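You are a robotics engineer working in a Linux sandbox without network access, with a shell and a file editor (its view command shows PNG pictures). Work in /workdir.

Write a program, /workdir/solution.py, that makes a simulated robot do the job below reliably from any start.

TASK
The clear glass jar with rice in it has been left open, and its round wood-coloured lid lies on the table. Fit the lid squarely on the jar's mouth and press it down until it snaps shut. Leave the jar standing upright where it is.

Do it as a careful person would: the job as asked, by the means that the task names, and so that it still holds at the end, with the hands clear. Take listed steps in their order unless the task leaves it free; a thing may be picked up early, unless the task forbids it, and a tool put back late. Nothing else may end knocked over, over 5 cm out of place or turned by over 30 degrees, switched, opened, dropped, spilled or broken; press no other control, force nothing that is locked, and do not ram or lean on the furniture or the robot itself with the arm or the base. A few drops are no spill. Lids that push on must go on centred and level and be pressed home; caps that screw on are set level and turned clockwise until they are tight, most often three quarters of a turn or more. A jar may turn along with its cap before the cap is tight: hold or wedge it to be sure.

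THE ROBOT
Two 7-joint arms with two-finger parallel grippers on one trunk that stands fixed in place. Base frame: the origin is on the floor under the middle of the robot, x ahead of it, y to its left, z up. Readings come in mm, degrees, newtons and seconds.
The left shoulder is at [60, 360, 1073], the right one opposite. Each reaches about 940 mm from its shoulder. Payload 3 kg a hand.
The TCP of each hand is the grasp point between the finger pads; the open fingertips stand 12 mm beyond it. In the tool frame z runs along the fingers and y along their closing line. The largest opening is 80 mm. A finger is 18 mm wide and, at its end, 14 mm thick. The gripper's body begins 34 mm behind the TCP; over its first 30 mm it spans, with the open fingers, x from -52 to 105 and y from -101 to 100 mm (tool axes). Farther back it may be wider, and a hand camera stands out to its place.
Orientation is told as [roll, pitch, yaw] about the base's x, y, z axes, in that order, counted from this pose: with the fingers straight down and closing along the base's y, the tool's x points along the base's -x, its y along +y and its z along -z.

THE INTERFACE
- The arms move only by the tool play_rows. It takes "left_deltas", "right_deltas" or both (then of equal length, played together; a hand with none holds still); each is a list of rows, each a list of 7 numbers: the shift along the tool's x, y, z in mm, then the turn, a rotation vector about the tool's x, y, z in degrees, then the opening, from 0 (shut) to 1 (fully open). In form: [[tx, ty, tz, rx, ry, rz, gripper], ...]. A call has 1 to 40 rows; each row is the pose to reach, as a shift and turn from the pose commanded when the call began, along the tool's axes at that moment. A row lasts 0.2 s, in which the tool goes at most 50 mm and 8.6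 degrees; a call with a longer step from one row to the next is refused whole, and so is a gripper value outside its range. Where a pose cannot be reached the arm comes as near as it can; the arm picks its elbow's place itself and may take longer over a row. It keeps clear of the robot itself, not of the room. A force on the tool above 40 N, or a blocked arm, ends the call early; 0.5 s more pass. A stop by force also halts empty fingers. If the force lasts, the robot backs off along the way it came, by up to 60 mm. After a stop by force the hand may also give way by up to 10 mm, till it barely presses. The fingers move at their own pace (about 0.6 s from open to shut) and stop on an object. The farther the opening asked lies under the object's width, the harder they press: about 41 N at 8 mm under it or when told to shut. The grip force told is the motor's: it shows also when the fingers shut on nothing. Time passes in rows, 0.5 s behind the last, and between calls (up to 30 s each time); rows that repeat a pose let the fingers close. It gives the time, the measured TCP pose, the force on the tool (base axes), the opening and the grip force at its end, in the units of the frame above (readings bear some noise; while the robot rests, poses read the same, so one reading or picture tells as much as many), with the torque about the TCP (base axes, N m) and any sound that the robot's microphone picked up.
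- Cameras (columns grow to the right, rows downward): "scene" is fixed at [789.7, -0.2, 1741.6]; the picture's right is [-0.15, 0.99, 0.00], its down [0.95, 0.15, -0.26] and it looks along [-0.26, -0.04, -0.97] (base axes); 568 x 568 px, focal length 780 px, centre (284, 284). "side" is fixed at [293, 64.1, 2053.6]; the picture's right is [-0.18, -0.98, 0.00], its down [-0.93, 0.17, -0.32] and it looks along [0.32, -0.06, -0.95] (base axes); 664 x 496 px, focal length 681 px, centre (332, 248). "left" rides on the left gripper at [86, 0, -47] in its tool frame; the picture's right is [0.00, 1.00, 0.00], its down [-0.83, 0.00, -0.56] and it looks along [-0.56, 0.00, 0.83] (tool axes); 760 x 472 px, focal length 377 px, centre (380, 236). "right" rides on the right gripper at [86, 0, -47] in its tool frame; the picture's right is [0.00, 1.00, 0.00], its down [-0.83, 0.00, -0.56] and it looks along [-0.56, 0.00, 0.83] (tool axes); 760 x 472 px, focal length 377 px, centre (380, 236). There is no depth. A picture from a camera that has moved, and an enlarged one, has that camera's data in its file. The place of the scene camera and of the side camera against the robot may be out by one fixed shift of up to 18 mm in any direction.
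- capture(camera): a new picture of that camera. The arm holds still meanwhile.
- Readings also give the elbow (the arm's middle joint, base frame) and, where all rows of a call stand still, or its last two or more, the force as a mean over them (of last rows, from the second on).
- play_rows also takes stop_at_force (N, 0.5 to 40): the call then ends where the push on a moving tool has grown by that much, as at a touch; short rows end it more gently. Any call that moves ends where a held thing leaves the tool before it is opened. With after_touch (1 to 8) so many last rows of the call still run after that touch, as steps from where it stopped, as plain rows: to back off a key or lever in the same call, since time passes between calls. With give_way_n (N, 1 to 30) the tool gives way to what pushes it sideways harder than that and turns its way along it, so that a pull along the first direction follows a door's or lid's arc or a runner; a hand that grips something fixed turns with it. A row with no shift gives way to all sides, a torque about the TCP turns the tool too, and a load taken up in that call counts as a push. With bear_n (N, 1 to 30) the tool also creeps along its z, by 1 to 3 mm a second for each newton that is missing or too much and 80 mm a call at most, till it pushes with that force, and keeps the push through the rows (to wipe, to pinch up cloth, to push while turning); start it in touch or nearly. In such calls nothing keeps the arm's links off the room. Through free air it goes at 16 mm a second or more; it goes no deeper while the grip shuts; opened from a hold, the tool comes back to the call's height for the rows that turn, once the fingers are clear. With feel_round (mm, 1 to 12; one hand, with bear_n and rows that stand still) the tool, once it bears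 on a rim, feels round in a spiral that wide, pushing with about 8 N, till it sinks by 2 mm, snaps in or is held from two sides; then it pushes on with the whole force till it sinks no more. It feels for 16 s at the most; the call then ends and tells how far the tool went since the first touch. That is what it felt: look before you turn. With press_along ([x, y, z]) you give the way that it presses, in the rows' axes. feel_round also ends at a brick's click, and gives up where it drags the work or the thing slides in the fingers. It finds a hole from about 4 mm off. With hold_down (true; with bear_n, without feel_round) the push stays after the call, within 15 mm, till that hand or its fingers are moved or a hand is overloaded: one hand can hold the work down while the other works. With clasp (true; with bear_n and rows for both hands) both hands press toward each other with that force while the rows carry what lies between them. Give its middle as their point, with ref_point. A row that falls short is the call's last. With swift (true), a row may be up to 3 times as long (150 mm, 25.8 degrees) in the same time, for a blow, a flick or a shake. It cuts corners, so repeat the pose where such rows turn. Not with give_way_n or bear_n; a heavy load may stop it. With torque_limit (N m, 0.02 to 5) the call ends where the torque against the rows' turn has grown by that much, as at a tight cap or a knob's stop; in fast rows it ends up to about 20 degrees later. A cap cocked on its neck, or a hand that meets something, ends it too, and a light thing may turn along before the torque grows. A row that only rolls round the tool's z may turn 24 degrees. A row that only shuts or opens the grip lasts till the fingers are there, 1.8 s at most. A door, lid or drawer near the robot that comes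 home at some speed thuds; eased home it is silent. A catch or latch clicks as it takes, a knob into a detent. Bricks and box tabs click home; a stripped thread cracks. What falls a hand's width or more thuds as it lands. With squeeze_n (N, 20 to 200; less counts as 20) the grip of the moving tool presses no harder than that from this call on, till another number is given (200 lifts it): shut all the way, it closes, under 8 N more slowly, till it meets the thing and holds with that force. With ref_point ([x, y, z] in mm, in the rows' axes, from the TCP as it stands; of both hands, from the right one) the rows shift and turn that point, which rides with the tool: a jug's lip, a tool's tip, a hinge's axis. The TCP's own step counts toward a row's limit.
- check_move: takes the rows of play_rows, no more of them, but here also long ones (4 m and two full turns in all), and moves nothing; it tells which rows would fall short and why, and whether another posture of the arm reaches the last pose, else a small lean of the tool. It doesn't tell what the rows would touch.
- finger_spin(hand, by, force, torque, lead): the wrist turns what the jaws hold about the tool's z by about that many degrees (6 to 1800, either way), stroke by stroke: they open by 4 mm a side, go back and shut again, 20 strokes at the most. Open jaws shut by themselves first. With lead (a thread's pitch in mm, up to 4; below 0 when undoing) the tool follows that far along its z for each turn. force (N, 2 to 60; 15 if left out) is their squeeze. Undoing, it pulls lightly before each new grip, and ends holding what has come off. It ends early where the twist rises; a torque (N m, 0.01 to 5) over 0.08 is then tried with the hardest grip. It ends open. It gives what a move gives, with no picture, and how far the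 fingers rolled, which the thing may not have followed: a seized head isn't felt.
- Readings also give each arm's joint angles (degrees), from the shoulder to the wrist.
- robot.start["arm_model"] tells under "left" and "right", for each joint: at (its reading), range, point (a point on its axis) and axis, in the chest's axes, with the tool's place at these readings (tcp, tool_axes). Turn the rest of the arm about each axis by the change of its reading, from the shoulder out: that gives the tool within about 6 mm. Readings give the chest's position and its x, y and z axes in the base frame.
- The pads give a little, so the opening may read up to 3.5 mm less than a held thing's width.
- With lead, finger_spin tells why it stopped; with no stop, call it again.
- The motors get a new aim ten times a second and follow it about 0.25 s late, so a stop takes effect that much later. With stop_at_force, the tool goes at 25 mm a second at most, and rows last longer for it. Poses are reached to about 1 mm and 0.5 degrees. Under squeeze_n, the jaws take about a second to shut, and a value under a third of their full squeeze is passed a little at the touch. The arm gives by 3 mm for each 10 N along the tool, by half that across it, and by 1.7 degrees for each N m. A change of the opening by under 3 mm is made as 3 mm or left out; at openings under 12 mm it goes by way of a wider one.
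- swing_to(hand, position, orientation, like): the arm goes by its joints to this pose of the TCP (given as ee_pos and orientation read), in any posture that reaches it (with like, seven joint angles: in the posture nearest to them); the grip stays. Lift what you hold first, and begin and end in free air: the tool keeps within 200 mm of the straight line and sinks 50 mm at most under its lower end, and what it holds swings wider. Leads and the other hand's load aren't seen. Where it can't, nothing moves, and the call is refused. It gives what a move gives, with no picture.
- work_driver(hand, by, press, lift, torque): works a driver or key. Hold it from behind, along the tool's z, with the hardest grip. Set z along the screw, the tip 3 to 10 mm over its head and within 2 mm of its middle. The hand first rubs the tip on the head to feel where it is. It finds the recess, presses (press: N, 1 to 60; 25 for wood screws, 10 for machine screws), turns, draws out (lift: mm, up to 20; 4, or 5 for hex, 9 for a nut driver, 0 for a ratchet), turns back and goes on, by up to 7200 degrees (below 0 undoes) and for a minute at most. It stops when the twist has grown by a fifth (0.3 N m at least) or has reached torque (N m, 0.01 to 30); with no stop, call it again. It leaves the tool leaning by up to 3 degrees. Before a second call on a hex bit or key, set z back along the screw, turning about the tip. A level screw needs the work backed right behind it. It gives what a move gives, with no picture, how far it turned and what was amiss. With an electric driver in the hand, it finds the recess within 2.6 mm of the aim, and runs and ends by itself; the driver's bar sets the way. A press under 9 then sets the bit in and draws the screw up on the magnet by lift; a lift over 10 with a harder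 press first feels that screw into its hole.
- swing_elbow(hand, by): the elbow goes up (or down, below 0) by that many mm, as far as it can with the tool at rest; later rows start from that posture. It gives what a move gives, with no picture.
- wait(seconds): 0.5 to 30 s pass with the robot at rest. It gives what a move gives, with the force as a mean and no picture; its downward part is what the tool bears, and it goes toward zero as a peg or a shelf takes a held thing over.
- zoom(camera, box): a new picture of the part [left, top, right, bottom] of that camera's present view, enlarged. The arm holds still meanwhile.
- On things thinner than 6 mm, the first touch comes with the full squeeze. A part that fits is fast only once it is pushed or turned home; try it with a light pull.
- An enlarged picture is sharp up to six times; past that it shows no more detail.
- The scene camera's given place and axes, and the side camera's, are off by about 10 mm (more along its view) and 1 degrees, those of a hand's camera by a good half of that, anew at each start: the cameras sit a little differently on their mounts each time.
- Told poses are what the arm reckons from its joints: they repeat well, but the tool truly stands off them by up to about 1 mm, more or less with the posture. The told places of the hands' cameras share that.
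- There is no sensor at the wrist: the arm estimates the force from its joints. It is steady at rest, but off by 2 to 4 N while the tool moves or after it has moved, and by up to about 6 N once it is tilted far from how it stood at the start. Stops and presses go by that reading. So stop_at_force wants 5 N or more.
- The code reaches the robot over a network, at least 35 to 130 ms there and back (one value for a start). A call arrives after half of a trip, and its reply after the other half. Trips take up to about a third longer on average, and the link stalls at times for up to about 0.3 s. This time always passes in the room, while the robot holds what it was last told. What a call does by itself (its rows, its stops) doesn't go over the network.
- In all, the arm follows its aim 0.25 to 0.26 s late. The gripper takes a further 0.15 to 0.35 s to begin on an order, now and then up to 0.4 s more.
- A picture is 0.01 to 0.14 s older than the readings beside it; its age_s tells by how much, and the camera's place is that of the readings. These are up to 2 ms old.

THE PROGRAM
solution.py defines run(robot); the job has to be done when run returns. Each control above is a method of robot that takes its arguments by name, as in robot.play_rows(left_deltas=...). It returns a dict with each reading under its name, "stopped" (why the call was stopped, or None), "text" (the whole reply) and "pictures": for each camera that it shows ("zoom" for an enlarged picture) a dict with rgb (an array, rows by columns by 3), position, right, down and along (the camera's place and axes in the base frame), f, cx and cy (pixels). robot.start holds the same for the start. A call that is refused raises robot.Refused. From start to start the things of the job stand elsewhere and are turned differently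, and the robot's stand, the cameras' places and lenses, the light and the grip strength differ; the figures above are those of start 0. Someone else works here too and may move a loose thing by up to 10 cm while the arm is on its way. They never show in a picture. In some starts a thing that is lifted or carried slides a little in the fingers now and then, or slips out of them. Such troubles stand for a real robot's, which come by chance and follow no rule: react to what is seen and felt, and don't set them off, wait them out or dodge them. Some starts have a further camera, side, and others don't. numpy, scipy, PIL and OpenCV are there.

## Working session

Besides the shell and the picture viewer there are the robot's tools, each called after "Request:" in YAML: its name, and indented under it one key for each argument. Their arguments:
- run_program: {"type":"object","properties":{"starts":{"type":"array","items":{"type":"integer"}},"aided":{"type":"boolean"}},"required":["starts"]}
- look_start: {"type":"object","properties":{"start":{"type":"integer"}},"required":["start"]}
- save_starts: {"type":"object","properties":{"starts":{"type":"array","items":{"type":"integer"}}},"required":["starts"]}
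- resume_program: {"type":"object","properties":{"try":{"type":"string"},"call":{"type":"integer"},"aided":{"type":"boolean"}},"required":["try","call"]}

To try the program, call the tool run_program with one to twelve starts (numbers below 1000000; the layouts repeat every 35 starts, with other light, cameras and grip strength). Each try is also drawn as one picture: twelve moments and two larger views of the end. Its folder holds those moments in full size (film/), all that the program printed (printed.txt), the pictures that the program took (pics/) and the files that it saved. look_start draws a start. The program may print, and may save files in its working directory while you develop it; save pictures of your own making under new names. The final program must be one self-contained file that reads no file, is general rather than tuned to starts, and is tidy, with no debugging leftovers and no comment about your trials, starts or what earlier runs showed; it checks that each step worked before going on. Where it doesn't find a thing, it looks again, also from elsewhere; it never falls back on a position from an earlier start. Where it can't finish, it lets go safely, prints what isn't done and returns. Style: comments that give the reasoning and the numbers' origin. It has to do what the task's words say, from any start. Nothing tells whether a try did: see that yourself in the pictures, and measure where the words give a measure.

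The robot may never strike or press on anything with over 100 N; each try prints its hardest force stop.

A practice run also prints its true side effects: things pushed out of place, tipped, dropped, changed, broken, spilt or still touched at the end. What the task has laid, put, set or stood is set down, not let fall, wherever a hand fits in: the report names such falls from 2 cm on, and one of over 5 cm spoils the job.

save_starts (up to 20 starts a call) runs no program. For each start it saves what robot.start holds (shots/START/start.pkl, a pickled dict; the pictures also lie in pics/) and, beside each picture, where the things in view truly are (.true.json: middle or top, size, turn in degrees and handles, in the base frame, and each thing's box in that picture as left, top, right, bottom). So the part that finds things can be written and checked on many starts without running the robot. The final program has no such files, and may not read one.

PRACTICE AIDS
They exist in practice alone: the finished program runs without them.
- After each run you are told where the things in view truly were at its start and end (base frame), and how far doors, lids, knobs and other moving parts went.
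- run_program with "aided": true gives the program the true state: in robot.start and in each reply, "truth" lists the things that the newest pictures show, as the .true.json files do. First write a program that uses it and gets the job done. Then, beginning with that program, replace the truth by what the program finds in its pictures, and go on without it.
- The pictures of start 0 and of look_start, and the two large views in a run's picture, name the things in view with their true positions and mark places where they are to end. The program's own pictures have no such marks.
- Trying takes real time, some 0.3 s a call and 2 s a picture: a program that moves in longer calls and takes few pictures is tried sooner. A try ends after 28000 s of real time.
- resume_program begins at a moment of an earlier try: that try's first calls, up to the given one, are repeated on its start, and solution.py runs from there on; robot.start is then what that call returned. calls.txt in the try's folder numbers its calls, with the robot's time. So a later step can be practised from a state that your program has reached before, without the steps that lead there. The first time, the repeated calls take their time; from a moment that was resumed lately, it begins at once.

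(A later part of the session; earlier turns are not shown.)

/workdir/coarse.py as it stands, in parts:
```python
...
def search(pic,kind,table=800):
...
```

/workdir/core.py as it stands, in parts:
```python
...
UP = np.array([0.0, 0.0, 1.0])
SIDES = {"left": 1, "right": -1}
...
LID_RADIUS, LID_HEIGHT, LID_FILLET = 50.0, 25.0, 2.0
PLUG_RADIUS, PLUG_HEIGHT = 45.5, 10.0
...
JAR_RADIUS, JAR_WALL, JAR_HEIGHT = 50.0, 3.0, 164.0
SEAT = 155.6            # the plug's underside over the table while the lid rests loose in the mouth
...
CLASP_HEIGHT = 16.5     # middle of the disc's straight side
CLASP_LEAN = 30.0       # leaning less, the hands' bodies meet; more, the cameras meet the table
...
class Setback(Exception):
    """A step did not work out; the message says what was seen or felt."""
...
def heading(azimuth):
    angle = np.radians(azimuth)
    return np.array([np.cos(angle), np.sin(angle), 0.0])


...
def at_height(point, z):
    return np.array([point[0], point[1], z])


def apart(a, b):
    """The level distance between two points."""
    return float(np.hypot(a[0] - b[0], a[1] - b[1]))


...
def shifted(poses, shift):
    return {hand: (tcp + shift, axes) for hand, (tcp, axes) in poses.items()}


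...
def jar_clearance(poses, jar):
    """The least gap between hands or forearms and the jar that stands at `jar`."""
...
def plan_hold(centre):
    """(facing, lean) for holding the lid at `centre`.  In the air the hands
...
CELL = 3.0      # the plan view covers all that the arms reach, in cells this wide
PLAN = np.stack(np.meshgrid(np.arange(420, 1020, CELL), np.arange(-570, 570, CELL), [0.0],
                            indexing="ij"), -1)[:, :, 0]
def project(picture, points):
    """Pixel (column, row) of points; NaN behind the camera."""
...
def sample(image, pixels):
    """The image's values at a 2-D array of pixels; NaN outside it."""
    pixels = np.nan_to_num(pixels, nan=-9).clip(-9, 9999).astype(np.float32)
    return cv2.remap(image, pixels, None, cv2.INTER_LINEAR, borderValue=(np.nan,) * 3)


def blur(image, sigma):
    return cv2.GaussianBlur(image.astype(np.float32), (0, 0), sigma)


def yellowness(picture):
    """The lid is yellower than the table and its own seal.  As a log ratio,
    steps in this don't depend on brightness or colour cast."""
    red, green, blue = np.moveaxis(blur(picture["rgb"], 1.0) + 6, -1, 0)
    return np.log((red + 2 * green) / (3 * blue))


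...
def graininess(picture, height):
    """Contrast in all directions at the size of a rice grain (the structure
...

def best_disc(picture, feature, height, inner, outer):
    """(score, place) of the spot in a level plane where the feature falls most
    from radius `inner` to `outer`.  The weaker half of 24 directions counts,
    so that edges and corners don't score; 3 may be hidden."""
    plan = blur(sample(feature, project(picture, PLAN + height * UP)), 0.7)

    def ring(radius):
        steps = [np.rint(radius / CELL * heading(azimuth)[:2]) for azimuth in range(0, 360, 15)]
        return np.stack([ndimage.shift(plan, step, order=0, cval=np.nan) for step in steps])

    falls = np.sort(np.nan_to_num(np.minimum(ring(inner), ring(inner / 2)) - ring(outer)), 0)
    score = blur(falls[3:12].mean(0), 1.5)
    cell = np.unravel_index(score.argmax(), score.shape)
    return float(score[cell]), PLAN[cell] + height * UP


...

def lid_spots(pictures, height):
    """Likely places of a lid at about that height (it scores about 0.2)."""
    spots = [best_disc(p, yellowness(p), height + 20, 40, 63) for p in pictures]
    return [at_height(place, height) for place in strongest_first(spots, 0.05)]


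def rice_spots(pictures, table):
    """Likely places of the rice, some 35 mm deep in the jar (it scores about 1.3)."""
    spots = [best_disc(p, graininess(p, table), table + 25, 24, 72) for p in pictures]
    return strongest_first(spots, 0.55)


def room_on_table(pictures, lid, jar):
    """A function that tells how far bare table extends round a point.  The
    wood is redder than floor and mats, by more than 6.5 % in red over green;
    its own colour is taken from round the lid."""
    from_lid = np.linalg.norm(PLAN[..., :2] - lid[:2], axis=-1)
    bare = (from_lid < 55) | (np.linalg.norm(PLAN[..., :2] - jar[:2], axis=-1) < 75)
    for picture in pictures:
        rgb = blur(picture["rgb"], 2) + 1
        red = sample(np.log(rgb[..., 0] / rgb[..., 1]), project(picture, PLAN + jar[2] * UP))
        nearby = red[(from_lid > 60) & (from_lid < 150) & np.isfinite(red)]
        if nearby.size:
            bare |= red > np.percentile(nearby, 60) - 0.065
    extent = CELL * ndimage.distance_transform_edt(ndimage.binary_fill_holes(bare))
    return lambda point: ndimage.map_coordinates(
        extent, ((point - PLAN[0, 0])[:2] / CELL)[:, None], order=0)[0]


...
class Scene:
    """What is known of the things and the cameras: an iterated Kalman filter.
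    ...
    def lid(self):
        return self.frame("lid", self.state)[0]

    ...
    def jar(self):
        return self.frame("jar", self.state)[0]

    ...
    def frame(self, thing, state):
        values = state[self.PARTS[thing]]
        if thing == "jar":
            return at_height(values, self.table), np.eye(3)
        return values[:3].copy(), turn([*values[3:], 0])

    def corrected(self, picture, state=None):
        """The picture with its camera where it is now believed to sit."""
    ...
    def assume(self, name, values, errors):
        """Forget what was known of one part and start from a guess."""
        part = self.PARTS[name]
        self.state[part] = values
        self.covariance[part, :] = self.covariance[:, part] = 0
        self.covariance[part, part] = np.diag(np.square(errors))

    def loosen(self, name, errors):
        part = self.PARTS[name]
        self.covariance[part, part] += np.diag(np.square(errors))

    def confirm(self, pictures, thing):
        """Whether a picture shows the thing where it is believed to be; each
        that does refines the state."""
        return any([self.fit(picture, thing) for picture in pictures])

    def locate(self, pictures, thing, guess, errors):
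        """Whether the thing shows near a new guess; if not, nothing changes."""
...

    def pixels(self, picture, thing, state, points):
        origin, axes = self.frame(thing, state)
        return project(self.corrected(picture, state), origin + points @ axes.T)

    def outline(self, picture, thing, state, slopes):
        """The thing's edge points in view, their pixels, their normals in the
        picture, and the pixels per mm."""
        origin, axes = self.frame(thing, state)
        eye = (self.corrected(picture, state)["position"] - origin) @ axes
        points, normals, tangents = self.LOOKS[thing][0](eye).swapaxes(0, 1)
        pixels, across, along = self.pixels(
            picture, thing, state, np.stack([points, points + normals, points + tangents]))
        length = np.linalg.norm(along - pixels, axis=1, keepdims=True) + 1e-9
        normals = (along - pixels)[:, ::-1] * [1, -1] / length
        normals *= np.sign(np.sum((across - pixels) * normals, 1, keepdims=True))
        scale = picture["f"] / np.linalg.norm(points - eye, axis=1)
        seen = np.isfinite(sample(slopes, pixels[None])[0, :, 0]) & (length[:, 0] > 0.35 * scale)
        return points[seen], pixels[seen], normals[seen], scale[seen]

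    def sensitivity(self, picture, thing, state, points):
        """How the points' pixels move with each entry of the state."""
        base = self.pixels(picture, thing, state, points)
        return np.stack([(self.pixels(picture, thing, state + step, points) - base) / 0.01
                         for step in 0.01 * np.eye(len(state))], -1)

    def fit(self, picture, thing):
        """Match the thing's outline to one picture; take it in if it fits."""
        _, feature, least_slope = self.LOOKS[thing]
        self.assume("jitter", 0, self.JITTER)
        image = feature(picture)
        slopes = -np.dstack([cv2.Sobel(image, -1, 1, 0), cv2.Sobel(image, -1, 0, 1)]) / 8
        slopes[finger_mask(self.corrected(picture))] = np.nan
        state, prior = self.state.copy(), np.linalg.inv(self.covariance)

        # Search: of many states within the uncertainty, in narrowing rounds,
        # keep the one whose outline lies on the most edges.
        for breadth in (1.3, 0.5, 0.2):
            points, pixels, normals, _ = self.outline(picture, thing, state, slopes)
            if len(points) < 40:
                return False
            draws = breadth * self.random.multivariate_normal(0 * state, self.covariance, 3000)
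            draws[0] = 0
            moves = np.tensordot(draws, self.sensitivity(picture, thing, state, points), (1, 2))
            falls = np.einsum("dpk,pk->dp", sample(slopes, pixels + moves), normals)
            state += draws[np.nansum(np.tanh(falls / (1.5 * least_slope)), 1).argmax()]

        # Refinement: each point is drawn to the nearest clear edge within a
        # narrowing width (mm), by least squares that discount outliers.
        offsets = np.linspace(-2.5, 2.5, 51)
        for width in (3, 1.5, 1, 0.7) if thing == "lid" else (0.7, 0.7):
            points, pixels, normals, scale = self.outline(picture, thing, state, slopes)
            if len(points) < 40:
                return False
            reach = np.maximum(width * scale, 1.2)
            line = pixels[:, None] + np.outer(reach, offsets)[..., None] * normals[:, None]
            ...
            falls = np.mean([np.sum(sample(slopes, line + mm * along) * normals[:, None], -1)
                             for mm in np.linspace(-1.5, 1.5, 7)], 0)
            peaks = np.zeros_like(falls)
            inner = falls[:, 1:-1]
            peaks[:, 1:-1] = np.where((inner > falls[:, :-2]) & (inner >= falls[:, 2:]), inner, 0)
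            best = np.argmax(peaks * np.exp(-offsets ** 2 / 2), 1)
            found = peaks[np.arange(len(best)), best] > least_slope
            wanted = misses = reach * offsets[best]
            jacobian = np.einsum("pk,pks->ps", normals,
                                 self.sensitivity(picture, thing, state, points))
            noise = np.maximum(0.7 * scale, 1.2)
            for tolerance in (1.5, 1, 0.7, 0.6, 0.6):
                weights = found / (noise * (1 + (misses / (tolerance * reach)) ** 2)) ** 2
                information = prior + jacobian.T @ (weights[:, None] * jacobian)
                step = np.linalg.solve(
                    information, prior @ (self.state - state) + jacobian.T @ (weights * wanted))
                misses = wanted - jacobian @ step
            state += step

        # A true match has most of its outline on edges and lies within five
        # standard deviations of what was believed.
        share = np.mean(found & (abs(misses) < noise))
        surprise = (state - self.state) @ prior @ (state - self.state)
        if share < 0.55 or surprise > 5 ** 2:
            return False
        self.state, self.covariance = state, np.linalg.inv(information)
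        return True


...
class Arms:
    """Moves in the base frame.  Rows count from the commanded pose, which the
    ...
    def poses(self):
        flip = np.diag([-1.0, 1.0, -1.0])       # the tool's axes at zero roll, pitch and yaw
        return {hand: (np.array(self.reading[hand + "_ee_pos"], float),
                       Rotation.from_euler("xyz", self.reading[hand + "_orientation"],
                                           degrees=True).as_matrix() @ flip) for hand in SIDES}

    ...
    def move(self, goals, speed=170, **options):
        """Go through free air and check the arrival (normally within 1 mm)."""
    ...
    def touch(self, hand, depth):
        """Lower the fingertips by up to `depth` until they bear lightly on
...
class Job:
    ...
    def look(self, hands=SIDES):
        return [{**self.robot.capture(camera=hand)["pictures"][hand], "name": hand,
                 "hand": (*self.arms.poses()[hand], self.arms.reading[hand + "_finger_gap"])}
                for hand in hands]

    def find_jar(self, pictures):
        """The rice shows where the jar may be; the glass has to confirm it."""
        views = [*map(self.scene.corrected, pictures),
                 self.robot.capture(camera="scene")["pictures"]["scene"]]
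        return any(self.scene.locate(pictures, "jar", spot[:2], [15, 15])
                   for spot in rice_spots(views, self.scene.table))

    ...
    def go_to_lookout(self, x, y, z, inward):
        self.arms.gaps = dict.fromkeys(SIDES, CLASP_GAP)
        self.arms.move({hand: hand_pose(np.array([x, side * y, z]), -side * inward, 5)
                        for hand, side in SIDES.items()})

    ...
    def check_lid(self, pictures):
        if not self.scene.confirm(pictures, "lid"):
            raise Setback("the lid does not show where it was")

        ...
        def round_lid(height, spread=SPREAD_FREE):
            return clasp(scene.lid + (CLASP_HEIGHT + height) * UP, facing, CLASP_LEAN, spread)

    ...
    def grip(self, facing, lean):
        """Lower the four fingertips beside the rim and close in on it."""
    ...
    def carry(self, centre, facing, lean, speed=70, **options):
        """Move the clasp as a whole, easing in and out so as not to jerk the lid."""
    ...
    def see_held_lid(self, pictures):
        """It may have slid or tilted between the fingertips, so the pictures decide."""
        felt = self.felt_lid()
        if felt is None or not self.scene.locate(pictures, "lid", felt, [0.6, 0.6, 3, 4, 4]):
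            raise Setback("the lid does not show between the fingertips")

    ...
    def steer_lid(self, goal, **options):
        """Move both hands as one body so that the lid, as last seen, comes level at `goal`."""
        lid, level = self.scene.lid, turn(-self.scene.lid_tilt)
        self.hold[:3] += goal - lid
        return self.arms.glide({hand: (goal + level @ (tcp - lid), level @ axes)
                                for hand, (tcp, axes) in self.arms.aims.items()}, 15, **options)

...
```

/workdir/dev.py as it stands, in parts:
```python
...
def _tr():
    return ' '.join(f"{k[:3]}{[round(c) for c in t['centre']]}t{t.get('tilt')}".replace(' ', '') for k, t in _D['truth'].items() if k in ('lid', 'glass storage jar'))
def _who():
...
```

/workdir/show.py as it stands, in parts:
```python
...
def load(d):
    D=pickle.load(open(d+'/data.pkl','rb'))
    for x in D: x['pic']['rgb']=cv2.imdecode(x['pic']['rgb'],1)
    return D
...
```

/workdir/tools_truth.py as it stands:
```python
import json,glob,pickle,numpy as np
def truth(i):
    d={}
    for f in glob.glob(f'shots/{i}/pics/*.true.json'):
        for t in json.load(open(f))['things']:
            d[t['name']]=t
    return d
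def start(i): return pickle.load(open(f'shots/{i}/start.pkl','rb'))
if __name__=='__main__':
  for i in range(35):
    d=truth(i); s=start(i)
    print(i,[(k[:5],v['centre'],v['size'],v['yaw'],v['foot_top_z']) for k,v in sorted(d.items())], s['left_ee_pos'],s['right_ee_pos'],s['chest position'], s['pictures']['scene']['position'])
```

View /workdir/pics/a.png

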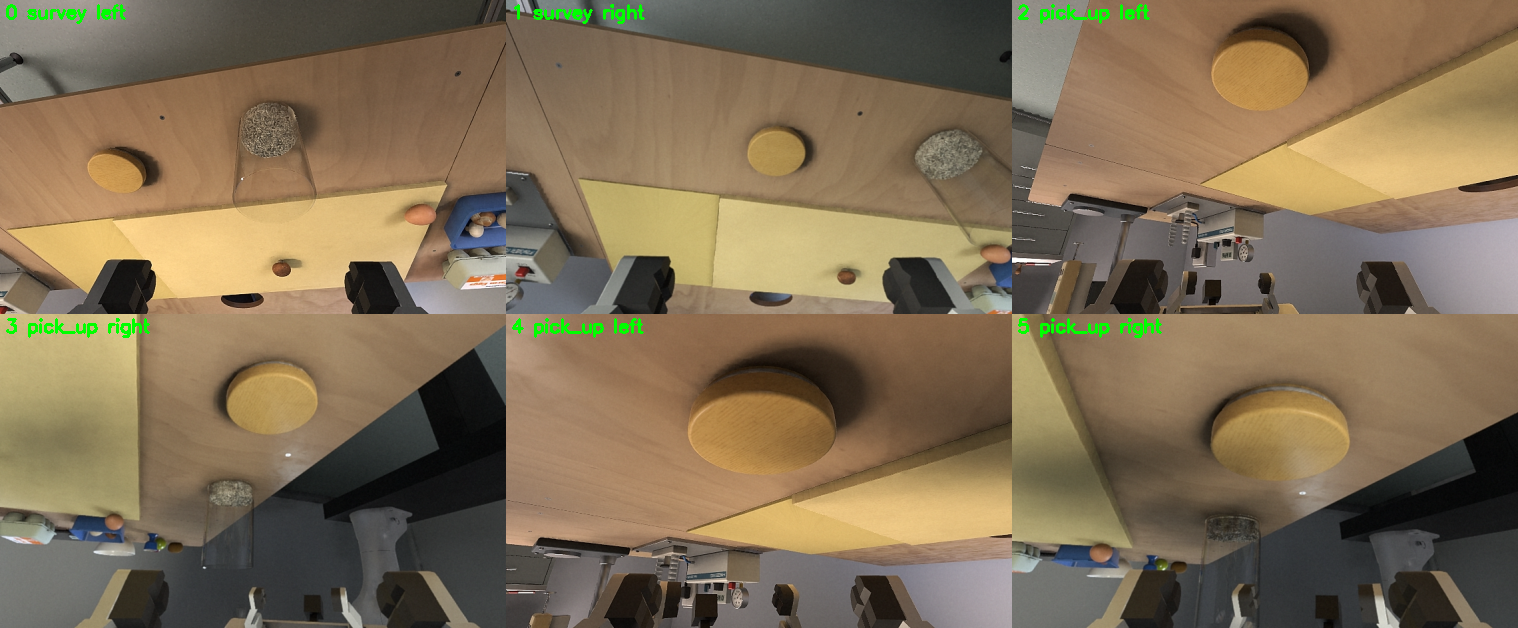

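```bash
cd /workdir && python - <<'E'
s=open('core.py').read()
a=s.index("        for breadth in (1.3, 0.5, 0.2):"); b=s.index("        # Refinement: each point")
s=s[:a]+'''        for breadth, count in ((1.3, 8000), (0.4, 2000), (0.15, 1000)):
            points, _, normals, _ = self.outline(picture, thing, state, slopes)
            if len(points) < 40:
                return False
            draws = breadth * self.random.multivariate_normal(0 * state, self.covariance, count)
            draws[0] = 0
            pixels = self.pixels(picture, thing, state, points, draws)
            falls = np.einsum("dpk,pk->dp", sample(slopes, pixels), normals)
            support = np.nansum(np.tanh(falls / (1.5 * least_slope)), 1)
            change = state + draws - self.state
            state += draws[np.argmax(support - np.sum(change @ prior * change, 1) / 4)]

'''+s[b:]
a=s.index("    def pixels(self"); b=s.index("    def outline(self")
s=s[:a]+'''    def pixels(self, picture, thing, state, points, changes):
        """Where points of the thing show, for each of some changes to the
        state; the turns among these are small."""
        origin, axes = self.frame(thing, state)
        camera = self.corrected(picture, state)
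        own = changes[:, None, self.PARTS[thing]]
        own = np.pad(own, ((0, 0), (0, 0), (0, 6 - own.shape[2])))
        mount = changes[:, self.PARTS[picture["name"]]] + changes[:, self.PARTS["jitter"]]
        mount = mount.reshape(-1, 2, 3) @ [camera["right"], camera["down"], camera["along"]]
        levers = points @ axes.T
        places = origin + levers + own[..., :3] + np.cross(np.radians(own[..., 3:]), levers)
        rays = places - camera["position"] - mount[:, :1]
        return project(camera, camera["position"] + rays - np.cross(np.radians(mount[:, 1:]), rays))

'''+s[b:]
s=s.replace('''        eye = (self.corrected(picture, state)["position"] - origin) @ axes
''','''        camera = self.corrected(picture, state)
        eye = (camera["position"] - origin) @ axes
''')
s=s.replace('''        pixels, across, along = self.pixels(
            picture, thing, state, np.stack([points, points + normals, points + tangents]))
''','''        pixels, across, along = (project(camera, origin + (points + step) @ axes.T)
                                 for step in (0, normals, tangents))
''')
a=s.index("    def sensitivity(self"); b=s.index("    def fit(self")
s=s[:a]+s[b:]
s=s.replace('''            jacobian = np.einsum("pk,pks->ps", normals,
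                                 self.sensitivity(picture, thing, state, points))
''','''            nudged = self.pixels(picture, thing, state, points, 0.01 * np.eye(len(state)))
            jacobian = np.einsum("spk,pk->ps", nudged - pixels, normals) / 0.01
''')
open('core.py','w').write(s)
E
cat > t7.py <<'E'
import sys,time
from core import *
import core
from tools_truth import *
np.set_printoptions(precision=1,suppress=True,linewidth=200)
_fit=Scene.fit; L=[]
def fit2(s,pic,thing):
    loc={}
    def prof(f,ev,a):
        if ev=='return' and f.f_code is _fit.__code__: loc.update(f.f_locals)
    sys.setprofile(prof)
    try: ok=_fit(s,pic,thing)
    finally: sys.setprofile(None)
    L.append((pic['name'][0],len(loc['points']),round(loc.get('share',0)*100),round(loc.get('surprise',0)))); return ok
Scene.fit=fit2
class R: pass
def one(i):
    st=start(i); r=R(); r.start=st; a=Arms(r); T=truth(i); jar=np.array(T['glass storage jar']['centre'][:2])
    pics=[{**st['pictures'][h],'name':h,'hand':(*a.poses()[h],80)} for h in SIDES]
    s=Scene(); L.clear(); t=time.time()
    ok=any(s.locate(pics,'lid',[*p,0,0],[10,10,8,.5,.5]) for p in lid_spots(pics,800)); l=list(L); L.clear()
    sp=rice_spots([s.corrected(p) for p in pics],800)
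    import copy; s0=copy.deepcopy(s)
    ok2=s.locate(pics,'jar',sp[0][:2],[10,10]); j=list(L); L.clear(); t=time.time()-t
    for az in range(0,360,60): copy.deepcopy(s0).locate(pics,'jar',jar+80*heading(az)[:2],[10,10])
    return f"{i} {l} {s.lid[2]:.0f} spots {[(p[:2]-jar).round().tolist() for p in sp]} {j} err {s.jar[:2]-jar} false {sorted([(x[2],x[1]) for x in L])[-2:]} {t:.1f}".replace('.0,',',').replace('.0]',']').replace(', ',',').replace("'",'')
if __name__=='__main__':
    from multiprocessing import Pool
    print('\n'.join(Pool(4).map(one,range(35))))
E
nproc; OMP_NUM_THREADS=1 python t7.py
```

```text
2
0 [(l,90,89,6),(r,90,87,5)] 795 spots [[-4,1],[-1,1]] [(l,108,46,11),(r,106,83,0)] err [-1.   0.3] false [(43,108),(44,108)] 2.1
1 [(l,88,82,1),(r,90,84,1)] 800 spots [[10,-3],[10,-24]] [(l,108,56,3),(r,57,42,0)] err [-5.4  3. ] false [(67,108),(87,54)] 1.9
2 [(l,110,78,2),(r,90,90,2)] 802 spots [[1,6],[-2,-12]] [(l,108,94,1),(r,69,91,1)] err [-2.6 -0. ] false [(61,80),(80,55)] 1.3
3 [(l,90,90,1),(r,90,87,1)] 797 spots [[7,-18],[-8,9]] [(l,108,82,9),(r,61,93,14)] err [1. 4.] false [(42,83),(45,108)] 2.0
4 [(l,94,87,5),(r,90,78,2)] 795 spots [[-10,-5],[-13,-11]] [(l,108,62,1),(r,88,59,1)] err [-0.8 -3.4] false [(39,108),(51,108)] 0.7
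5 [(l,90,86,2),(r,88,93,5)] 803 spots [[-7,-4]] [(l,108,78,0),(r,39,0,0)] err [-4.5 -2.3] false [(59,54),(76,54)] 0.5
6 [(l,72,86,3),(r,90,89,3)] 799 spots [[4,-17],[1,7]] [(l,108,78,2),(r,108,92,2)] err [ 3.9 -4.9] false [(42,108),(46,108)] 2.1
7 [(l,90,91,1),(r,90,87,1)] 801 spots [[3,-5],[0,7]] [(l,108,78,1),(r,108,94,10)] err [ 1.8 -0.3] false [(41,108),(46,108)] 2.1
8 [(l,62,65,1),(r,90,81,2)] 805 spots [[-6,-9],[0,-3]] [(l,97,100,1),(r,99,95,1)] err [-1.7 -3.5] false [(53,85),(68,103)] 1.3
9 [(l,48,85,1),(r,90,80,1)] 800 spots [[-9,3],[3,-6]] [(l,102,88,1),(r,101,86,3)] err [ 0.2 -2.6] false [(56,93),(57,107)] 0.9
10 [(l,100,84,2),(r,90,99,3)] 801 spots [[-6,-4],[-3,11]] [(l,100,49,1),(r,108,87,1)] err [ 0.9 -2.6] false [(48,103),(49,108)] 0.7
11 [(l,90,92,2),(r,90,82,2)] 800 spots [[-9,-9],[9,-33]] [(l,108,75,0),(r,49,90,7)] err [-4.8 -5.2] false [(55,108),(60,72)] 0.7
12 [(l,108,71,1),(r,90,83,2)] 804 spots [[2,-7],[2,5]] [(l,83,72,1),(r,108,94,1)] err [ 2.2 -1.6] false [(51,49),(70,54)] 2.1
13 [(l,90,90,4),(r,90,90,6)] 802 spots [[-7,2],[5,-16]] [(l,108,69,1),(r,65,83,22)] err [-7.   5.6] false [(51,108),(60,83)] 1.3
14 [(l,59,69,0),(r,90,99,0)] 804 spots [[-9,-2],[-3,4]] [(l,108,90,1),(r,87,90,2)] err [-2.2  0.1] false [(54,48),(67,69)] 0.7
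15 [(l,90,90,1),(r,90,86,2)] 801 spots [[2,-14],[-4,4]] [(l,108,65,3),(r,87,91,4)] err [-1.3 -3.5] false [(51,47),(54,65)] 0.6
16 [(l,90,90,1),(r,90,82,6)] 799 spots [[-6,3],[-12,-6]] [(l,108,51,1),(r,61,61,1)] err [-0.9 -4.1] false [(38,108),(44,54)] 0.9
17 [(l,90,88,1),(r,90,79,0)] 799 spots [[-2,1],[-5,-2]] [(l,108,74,0),(r,57,65,1)] err [-0.   2.5] false [(48,44),(49,43)] 1.3
18 [(l,43,79,2),(r,88,78,4)] 807 spots [[3,1],[12,1]] [(l,108,94,1),(r,61,95,2)] err [2.5 3.3] false [(50,108),(51,108)] 1.2
19 [(l,90,90,2),(r,90,79,1)] 799 spots [[-8,5],[-11,-10]] [(l,108,58,0),(r,108,80,5)] err [-1.3 -1.3] false [(45,108),(48,108)] 1.7
20 [(l,90,89,2),(r,90,90,3)] 798 spots [[-3,4],[9,-26]] [(l,108,69,0),(r,58,84,4)] err [ 1.4 -3.2] false [(44,108),(90,51)] 1.9
21 [(l,94,88,2),(r,90,83,3)] 800 spots [[-5,0]] [(l,108,53,0),(r,23,0,0)] err [-734. -213.] false [(43,108),(73,56)] 1.6
22 [(l,90,93,2),(r,90,82,3)] 807 spots [[4,-3],[7,-6]] [(l,108,78,1),(r,108,69,13)] err [-0.5 -3.9] false [(45,108),(48,65)] 1.1
23 [(l,104,77,1),(r,88,83,2)] 797 spots [[-4,11],[-1,-10]] [(l,108,91,1),(r,73,93,5)] err [1.5 2.4] false [(69,58),(73,62)] 2.0
24 [(l,98,87,2),(r,90,89,3)] 800 spots [[-8,7],[-5,-14]] [(l,107,79,1),(r,80,89,8)] err [-4.5 -0.3] false [(45,108),(54,59)] 0.7
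25 [(l,90,90,5),(r,90,80,6)] 794 spots [[-6,0],[-21,-6]] [(l,108,81,0),(r,85,88,5)] err [-7.7 -1.7] false [(49,69),(53,93)] 1.5
26 [(l,92,90,2),(r,90,90,3)] 801 spots [[-1,-5],[-1,1]] [(l,70,79,1),(r,104,79,4)] err [ 2.1 -1.4] false [(50,108),(81,54)] 0.6
27 [(l,90,91,2),(r,90,92,5)] 801 spots [[-5,-2],[10,-26]] [(l,108,74,1),(r,37,0,0)] err [-4.2  5.1] false [(55,108),(56,108)] 1.7
28 [(l,94,87,3),(r,90,88,3)] 800 spots [[1,4],[4,-17]] [(l,94,81,0),(r,69,83,7)] err [ 0.8 -3.5] false [(73,62),(82,55)] 1.6
29 [(l,90,94,2),(r,88,89,1)] 798 spots [[-8,4],[1,-23]] [(l,108,93,0),(r,62,84,5)] err [-3.6  0.9] false [(48,108),(49,108)] 0.8
30 [(l,94,85,2),(r,90,97,9)] 804 spots [[-3,0]] [(l,108,94,0),(r,25,0,0)] err [-3.8  0.2] false [(44,108),(67,60)] 0.5
31 [(l,90,92,1),(r,92,76,4)] 795 spots [[-11,6],[-47,-9]] [(l,108,78,0),(r,54,48,1)] err [-8.1  3.9] false [(41,54),(51,108)] 1.6
32 [(l,90,90,1),(r,90,81,1)] 799 spots [[-11,-3],[-14,3]] [(l,108,56,1),(r,89,57,9)] err [-2.1  1.5] false [(43,54),(43,108)] 0.7
33 [(l,102,75,1),(r,90,76,1)] 802 spots [[0,-17],[-3,4]] [(l,108,61,5),(r,71,89,4)] err [0.4 0.1] false [(47,108),(65,54)] 0.8
34 [(l,59,93,2),(r,90,88,4)] 798 spots [[-6,-1],[-12,-10]] [(l,108,77,0),(r,108,83,3)] err [-2.1 -1.7] false [(50,101),(51,101)] 0.6
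```

```bash
cd /workdir && python - <<'E'
s=open('core.py').read()
a=s.index("def best_disc("); b=s.index("def room_on_table(")
s=s[:a]+'''def best_drum(picture, feature, heights, inner, outer):
    """(score, place) of the upright drum between two heights across whose
    outline the feature falls most, from radius `inner` to `outer`.  The weaker
    half of 24 directions counts, so that edges and corners don't score; the
    weakest 3 may be hidden."""
    plans = [blur(sample(feature, project(picture, PLAN + z * UP)), 0.7) for z in heights]
    plan = np.minimum(*plans)

    def ring(radius):
        steps = [np.rint(radius / CELL * heading(azimuth)[:2]) for azimuth in range(0, 360, 15)]
        return np.stack([ndimage.shift(plan, step, order=0, cval=np.nan) for step in steps])

    falls = np.sort(np.nan_to_num(np.minimum(ring(inner), ring(inner / 2)) - ring(outer)), 0)
    score = blur(falls[3:12].mean(0), 1.5)
    cell = np.unravel_index(score.argmax(), score.shape)
    return float(score[cell]), PLAN[cell]


def strongest_first(spots, least):
    return [place for score, place in sorted(spots, key=lambda s: -s[0]) if score > least]


def lid_spots(pictures, height):
    """Likely places of a lid at about that height (it scores about 0.2)."""
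    heights = height + PLUG_HEIGHT, height + LID_HEIGHT
    spots = [best_drum(p, yellowness(p), heights, 40, 60) for p in pictures]
    return [at_height(place, height) for place in strongest_first(spots, 0.05)]


def rice_spots(pictures, table):
    """Likely places of the rice, some 35 mm deep in the jar (it scores about 1.3)."""
    spots = [best_drum(p, graininess(p, table), (table + 5, table + 38), 24, 68) for p in pictures]
    return strongest_first(spots, 0.55)


'''+s[b:]
open('core.py','w').write(s)
E
cat > t8.py <<'E'
import sys,glob,pickle
from core import *
from tools_truth import *
np.set_printoptions(precision=2,suppress=True,linewidth=200)
S=[]
for i in range(35):
    st=start(i); jar=np.array(truth(i)['glass storage jar']['centre'][:2])
    S+=[('s_'+c,p,jar) for c,p in st['pictures'].items()]
for f in sorted(glob.glob('data/*.pkl')):
    S+=[(d['tag']+d['cam'],d['pic'],np.array(d['jar']['centre'][:2])) for d in pickle.load(open(f,'rb')) if d['tag'] in('hover','above','low')]
def one(k):
    tag,p,jar=S[k]; sc,pl=best_drum(p,graininess(p,800),(800+A[0],800+A[1]),A[2],A[3]); return tag,sc,*(pl[:2]-jar)
from multiprocessing import Pool
for A in eval(sys.argv[1]):
    R=Pool(2).map(one,range(len(S))); print(A)
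    for tag in dict.fromkeys(r[0] for r in R):
        v=np.array([r[1:] for r in R if r[0]==tag]); e=np.hypot(v[:,1],v[:,2]); ok=e<45
        print(' ',tag,ok.sum(),'/',len(v),*(('low',np.sort(v[ok,0])[:3],'med %.2f'%np.median(v[ok,0]),'bias',v[ok,1:].mean(0).round(),'emax',np.sort(e[ok])[-3:].round()) if ok.any() else ()),'false',np.sort(v[~ok,0])[-3:])
E
OMP_NUM_THREADS=1 python t8.py "[(5,38,24,68),(5,38,32,64)]"
```

```text
(5, 38, 24, 68)
  s_scene 35 / 35 low [0.88 0.93 1.19] med 1.51 bias [0. 2.] emax [30. 31. 31.] false []
  s_right 34 / 35 low [0.16 0.25 0.32] med 1.16 bias [-2. -5.] emax [24. 27. 40.] false [0.05]
  s_left 35 / 35 low [0.82 0.94 1.01] med 1.42 bias [-7.  0.] emax [17. 17. 18.] false []
  s_side 18 / 20 low [0.6  0.75 0.78] med 0.97 bias [ 2. -0.] emax [22. 25. 28.] false [0.2  0.23]
  hoverleft 1 / 11 low [0.13] med 0.13 bias [ 12. -32.] emax [34.] false [0.28 0.3  0.31]
  hoverright 11 / 11 low [0.6  0.8  0.83] med 0.93 bias [-2. -3.] emax [13. 22. 24.] false []
  lowleft 0 / 11 false [0.52 0.68 0.86]
  lowright 2 / 11 low [0.37 0.66] med 0.51 bias [ -8. -21.] emax [18. 27.] false [0.49 0.71 0.8 ]
  aboveleft 1 / 11 low [0.64] med 0.64 bias [  3. -20.] emax [20.] false [0.54 0.63 0.74]
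  aboveright 5 / 11 low [0.32 0.37 0.41] med 0.41 bias [ 3. 19.] emax [21. 22. 26.] false [0.25 0.37 0.52]
(5, 38, 32, 64)
  s_scene 35 / 35 low [0.71 0.77 0.85] med 1.28 bias [-0.  0.] emax [29. 31. 32.] false []
  s_right 33 / 35 low [0.09 0.12 0.35] med 1.13 bias [-1. -4.] emax [18. 20. 22.] false [0.01 0.17]
  s_left 35 / 35 low [0.74 0.87 0.91] med 1.31 bias [-5.  1.] emax [12. 12. 15.] false []
  s_side 19 / 20 low [0.08 0.46 0.55] med 0.81 bias [ 1. -4.] emax [22. 25. 28.] false [0.15]
  hoverleft 1 / 11 low [0.08] med 0.08 bias [ 12. -29.] emax [31.] false [0.19 0.19 0.19]
  hoverright 11 / 11 low [0.4  0.67 0.69] med 0.75 bias [-1. -2.] emax [13. 15. 24.] false []
  lowleft 0 / 11 false [0.36 0.41 0.43]
  lowright 2 / 11 low [0.28 0.52] med 0.40 bias [ 3. -6.] emax [23. 26.] false [0.36 0.36 0.46]
  aboveleft 1 / 11 low [0.41] med 0.41 bias [  3. -14.] emax [14.] false [0.33 0.34 0.51]
  aboveright 4 / 11 low [0.2  0.28 0.28] med 0.28 bias [ 0. 12.] emax [13. 16. 17.] false [0.21 0.28 0.31]
```

```bash
cd /workdir && cat > ed.py <<'E'
class Ed:
    def __init__(s,f='core.py'): s.f=f; s.t=open(f).read()
    def rep(s,a,b):
        assert s.t.count(a)==1,(s.t.count(a),a); s.t=s.t.replace(a,b)
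    def span(s,a,b,new):
        i=s.t.index(a); j=s.t.index(b,i+1); s.t=s.t[:i]+new+s.t[j:]
    def save(s):
        open(s.f,'w').write(s.t); open('solution.py','w').write(open('core.py').read()+open('dev.py').read())
E
python - <<'E'
from ed import Ed
e=Ed()
e.span("def strongest_first(","def room_on_table(",'''def lid_spots(pictures, height):
    """Likely places of a lid at about that height, the likeliest first.  The
    lid scores about 0.2; under a quarter of that is background."""
    heights = height + PLUG_HEIGHT, height + LID_HEIGHT
    spots = [best_drum(picture, yellowness(picture), heights, 40, 60) for picture in pictures]
    return [at_height(place, height) for score, place in sorted(spots, key=lambda spot: -spot[0])
            if score > 0.05]


def rice_spot(pictures, table):
    """Where the rice, some 35 mm deep, shows the jar to stand; or None.  Rice
    scores about 1.3; under a third of that is background."""
    spots = [best_drum(picture, graininess(picture, table), (table + 5, table + 38), 28, 66)
             for picture in pictures]
    best = max(spots, key=lambda spot: spot[0])[1]
    agreeing = [(place, score ** 2) for score, place in spots
                if score > 0.45 and apart(place, best) < JAR_RADIUS]
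    if not agreeing:
        return None
    places, weights = zip(*agreeing)
    return np.average(places, 0, weights)


''')
e.span("    def confirm(self","    def pixels(self",'''    def locate(self, pictures, thing, guess=None, errors=None, shown_in=all):
        """Whether the thing shows near a new guess, or else where it is believed
        to be.  If so the pictures refine the state; if not, nothing changes."""
        before = self.state.copy(), self.covariance.copy()
        if guess is not None:
            self.assume(thing, guess, errors)
        if shown_in([self.fit(picture, thing) for picture in pictures]):
            return True
        self.state, self.covariance = before
        return False

''')
e.span("    def find_jar(self","    def go_to_lookout(",'''    def find_jar(self, pictures):
        """Place the jar by its rice, to about 12 mm; the glass shows well only from close by."""
        spot = rice_spot(map(self.scene.corrected, pictures), self.scene.table)
        if spot is not None:
            self.scene.assume("jar", spot[:2], [12, 12])
        return spot is not None

    def find_lid(self, pictures):
        """Look for the lid on the table, and then at the height of the jar's mouth."""
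        scene, views = self.scene, [*map(self.scene.corrected, pictures)]
        return any(scene.locate(pictures, "lid", [*spot, 0, 0], errors, shown_in=any)
                   for height, errors in ((0, [10, 10, 8, 0.5, 0.5]), (SEAT, [8, 8, 3, 5, 5]))
                   for spot in lid_spots(views, scene.table + height))

''')
e.rep('''        jar_found, lid_found, taken = False, False, []
''','''        if not self.scene.lid_is_up:
            # A wrong calibration may have caused a setback; picking up renews it anyway.
            for hand in SIDES:
                self.scene.assume(hand, 0, Scene.MOUNT_ERROR)
        jar_found, lid_found, taken = False, False, []
''')
e.rep('''    def frame(self, thing''','''    @property
    def lid_is_up(self):
        return self.lid[2] > self.table + JAR_HEIGHT / 2

    def frame(self, thing''')
e.rep("if self.scene.lid[2] < self.scene.table + JAR_HEIGHT / 2:","if not self.scene.lid_is_up:")
e.span("    def check_lid(self","    # ---- getting the lid",'''    def check_lid(self, pictures, shown_in=all):
        if not self.scene.locate(pictures, "lid", shown_in=shown_in):
            raise Setback("the lid does not show where it was")

''')
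e.rep('''        self.check_lid(self.look())
        arms.gaps[hand] = 40.0''','''        self.check_lid(self.look(), any)
        arms.gaps[hand] = 40.0''')
e.span("        for height in (100, 35):","    def grip(self",'''        arms.move(round_lid(190))
        pictures = self.look()
        self.check_lid(pictures)
        surveyed = scene.jar
        spot = rice_spot(map(scene.corrected, pictures), scene.table)
        if spot is not None and apart(spot, surveyed) > 35:     # beyond the error of this low view
            scene.assume("jar", spot[:2], [15, 15])
            if jar_clearance(round_lid(0), scene.jar) < 25:
                raise Setback("the jar now stands in the hands' way")
        for height in (100, 35):
            arms.move(round_lid(height), stop_at_force=10)
            self.check_lid(self.look())

        # The pictures leave the height open by some 5 mm, too much for a 13 mm rim.
        arms.move({"right": round_lid(30, spread=0)["right"]}, 80)
        scene.table = arms.touch("right", 25) - LID_HEIGHT
        scene.assume("lid", [*at_height(scene.lid, scene.table), 0, 0], [3, 3, 0.3, 0.1, 0.1])
        arms.move(shifted({"right": arms.aims["right"]}, 10 * UP), 50)
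        arms.move(round_lid(25), 80)
        arms.move(round_lid(0), stop_at_force=8)

        # Two looks calibrate the cameras for close work: at the lid lying level
        # at the height just felt, and at the lid where the fingertips hold it.
        for hand in SIDES:
            scene.loosen(hand, [2, 2, 2, 0.1, 0.1, 0.1])
        self.check_lid(self.look())
        self.grip(facing, CLASP_LEAN)
        self.taken_from = self.hold
        self.see_held_lid(self.look())

''')
e.span("    def grip(self","        self.hold = np.r_[centre",'''    def grip(self, facing, lean):
        """Close the four fingertips in on the rim."""
        centre = self.scene.lid + CLASP_HEIGHT * UP
''')
e.span('''        if not scene.locate(pictures, "jar", scene.jar[:2], [6, 6]):''',"    def steer_lid(",'''        if not scene.locate(pictures, "jar", scene.jar[:2], [12, 12]):
            self.seek_jar()
            raise Setback("the jar did not show where it was")

    def seek_jar(self):
        """Look for the jar with the lid in hand.  The cameras then look
        sideways, so do it from high up on one side and then on the other."""
        height, was = self.scene.table + 280, self.scene.jar
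        self.carry(at_height(self.hold, height), *self.hold[3:])
        for y in sorted((-150, 150), key=lambda y: -abs(y - was[1])):
            centre = np.array([min(was[0], 700), y, height])
            self.carry(centre, *plan_hold(centre))
            if self.find_jar(self.look()):
                return

''')
e.rep('''if not scene.confirm(pictures, "jar"):''','''if not scene.locate(pictures, "jar"):''')
e.rep("if gap > 20 + margin:","if gap > 25 + margin:")
e.rep("or None.  20 mm","or None.  25 mm")
e.save()
E
cat > st.sh <<'E'
# fit statistics of a run number
python - "$@" <<'P'
import sys,glob,re,numpy as np
np.set_printoptions(precision=1,suppress=True,linewidth=200)
S={}
for n in sys.argv[1:]:
  for f in glob.glob(f'runs/{n}_*/log.txt'):
    for l in open(f):
        m=re.search(r'FIT (\S+) (\w+) (\w+) #(\d+) (\w+) n=(\d+) q=(\S+) chi=(\S+) .* err (.*)',l)
        if m: S.setdefault((m[1],m[2]),[]).append((m[5]=='ok',float(m[7]),float(m[8]),m[3]=='right',*([float(x) for x in m[9].strip('[] ').split()] or [np.nan]*3)))
for k,v in S.items():
    v=np.array(v,float); ok=v[:,0]>0; e=v[ok&((v[:,3]>0)|k[0].startswith('press')),4:]
    print(k[0],k[1],f'{ok.sum()}/{len(v)}','q',(np.sort(v[:,1])[:3]*100).round(),round(np.median(v[:,1])*100),'chi',np.sort(v[:,2])[-2:],*(('err',np.nanmean(e,0),np.nanmax(abs(e),0)) if np.isfinite(e).any() else ()))
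P
E
```

```text
(no output)
```

Request:
run_program:
  starts: [18,4,9,12,5,21]
  aided: true

```text
start 18: the program ran to its end; ended at 73 s after 58 calls; force stops 0; side effects: none; picture: runs/012_start18/film.png
truly, at the start (base frame, mm): glass storage jar middle [654.0, 173.0, 882.0], turned 20.0 degrees; lid middle [700.0, -120.0, 813.0], turned -90.0 degrees
truly, at the end (base frame, mm): glass storage jar middle [654.0, 173.0, 882.0], turned 20.0 degrees; lid middle [654.0, 173.0, 968.0], turned -119.0 degrees
The lid has snapped shut on the jar.

start 4: the program ran to its end; ended at 99 s after 71 calls; force stops 0; side effects: none; picture: runs/012_start4/film.png
truly, at the start (base frame, mm): glass storage jar middle [841.0, 161.0, 882.0], turned -68.0 degrees; lid middle [800.0, -120.0, 813.0], turned -90.0 degrees
truly, at the end (base frame, mm): glass storage jar middle [841.0, 161.0, 882.0], turned -68.0 degrees; lid middle [841.0, 161.0, 968.0], turned -115.0 degrees
The lid has snapped shut on the jar.

start 9: the program ran to its end; ended at 134 s after 108 calls; force stops 0; side effects: none; picture: runs/012_start9/film.png
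truly, at the start (base frame, mm): glass storage jar middle [687.0, 0.0, 882.0], turned -125.0 degrees; lid middle [750.0, -170.0, 813.0], turned -90.0 degrees
truly, at the end (base frame, mm): glass storage jar middle [686.0, 0.0, 882.0], turned -126.0 degrees; lid middle [686.0, 0.0, 968.0], turned -137.0 degrees
Setback: the lid does not show between the fingertips.
Setback: the lid does not show between the fingertips.
Setback: the lid does not show between the fingertips.
Setback: the lid does not show between the fingertips.
Setback: the lid does not show between the fingertips.
Setback: the lid does not show between the fingertips.
Setback: the lid does not show between the fingertips.
The lid has snapped shut on the jar.

start 12: the program ran to its end; ended at 96 s after 70 calls; force stops 0; side effects: none; picture: runs/012_start12/film.png
truly, at the start (base frame, mm): glass storage jar middle [769.0, 10.0, 882.0], turned -67.0 degrees; lid middle [800.0, -170.0, 813.0], turned -90.0 degrees
truly, at the end (base frame, mm): glass storage jar middle [769.0, 10.0, 882.0], turned -67.0 degrees; lid middle [769.0, 10.0, 968.0], turned -122.0 degrees
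The lid has snapped shut on the jar.

start 5: the program ran to its end; ended at 93 s after 69 calls; force stops 0; side effects: none; picture: runs/012_start5/film.png
truly, at the start (base frame, mm): glass storage jar middle [604.0, 103.0, 882.0], turned -114.0 degrees; lid middle [700.0, -70.0, 813.0], turned -90.0 degrees
truly, at the end (base frame, mm): glass storage jar middle [604.0, 103.0, 882.0], turned -114.0 degrees; lid middle [604.0, 103.0, 968.0], turned -137.0 degrees
truly, parts that move: left soft finger tip turns from 0 (shut) to 40 (open) degrees: -0 at the start, -0 to -0 on the way, -0 at the end; left soft finger upper link turns from 0 (shut) to 40 (open) degrees: -0.1 at the start, -0.1 to -0.1 on the way, -0.1 at the end; left soft finger lower link turns from 0 (shut) to 40 (open) degrees: -0.1 at the start, -0.1 to -0.1 on the way, -0.1 at the end; left soft finger root turns from 0 (shut) to 40 (open) degrees: -0.2 at the start, -0.2 to -0.2 on the way, -0.2 at the end
The lid has snapped shut on the jar.

start 21: the program ran to its end; ended at 94 s after 69 calls; force stops 0; side effects: none; picture: runs/012_start21/film.png
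truly, at the start (base frame, mm): glass storage jar middle [734.0, 213.0, 882.0], turned 108.0 degrees; lid middle [800.0, -120.0, 813.0], turned -90.0 degrees
truly, at the end (base frame, mm): glass storage jar middle [734.0, 213.0, 882.0], turned 108.0 degrees; lid middle [734.0, 213.0, 968.0], turned -139.0 degrees
The lid has snapped shut on the jar.
```

```bash
cd /workdir && bash st.sh 012
```

```text
survey/find_lid lid 24/24 q [72. 77. 77.] 87 chi [ 5.2 10.1] err [ 4.2 -3.2 -2.7] [9.1 6.8 6.1]
slide_if_needed/check_lid lid 12/12 q [75. 77. 77.] 84 chi [ 8.6 19.8] err [ 2.6 -4.  -2.6] [5.5 6.  5.8]
pick_up/check_lid lid 48/48 q [70. 72. 79.] 92 chi [11.1 18.9] err [ 1.5  0.6 -0.7] [4.1 3.2 3.4]
pick_up/see_held_lid lid 12/12 q [89. 90. 91.] 94 chi [5.5 7.3] err [-0.1  0.1  0.2] [0.4 0.9 0.6]
bring_to_jar/see_held_lid lid 19/26 q [20. 20. 58.] 85 chi [36.1 36.4] err [-0.1 -0.3  0. ] [0.6 0.7 0.7]
bring_to_jar jar 12/12 q [81. 89. 91.] 96 chi [2.  5.7] err [-0.   0.1  0.3] [0.5 1.4 0.6]
set_in/see_held_lid lid 36/36 q [85. 85. 87.] 94 chi [7.8 7.8] err [-0.1 -0.3  0.3] [0.8 1.1 1.2]
set_in jar 36/36 q [78. 81. 81.] 94 chi [13.4 22. ] err [-0.1  0.2  0.3] [1.2 1.2 0.6]
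lies_square lid 12/12 q [66. 70. 86.] 94 chi [7.1 7.3] err [0.  0.4 0.5] [1.3 1.2 1.1]
press/check_lid lid 6/6 q [83. 86. 86.] 86 chi [3.3 3.7] err [0.2 0.6 0.6] [1.6 1.4 1.2]
press lid 6/6 q [85. 85. 88.] 92 chi [1.3 1.9] err [1.1 1.7 0.4] [2.4 2.6 1.2]
```

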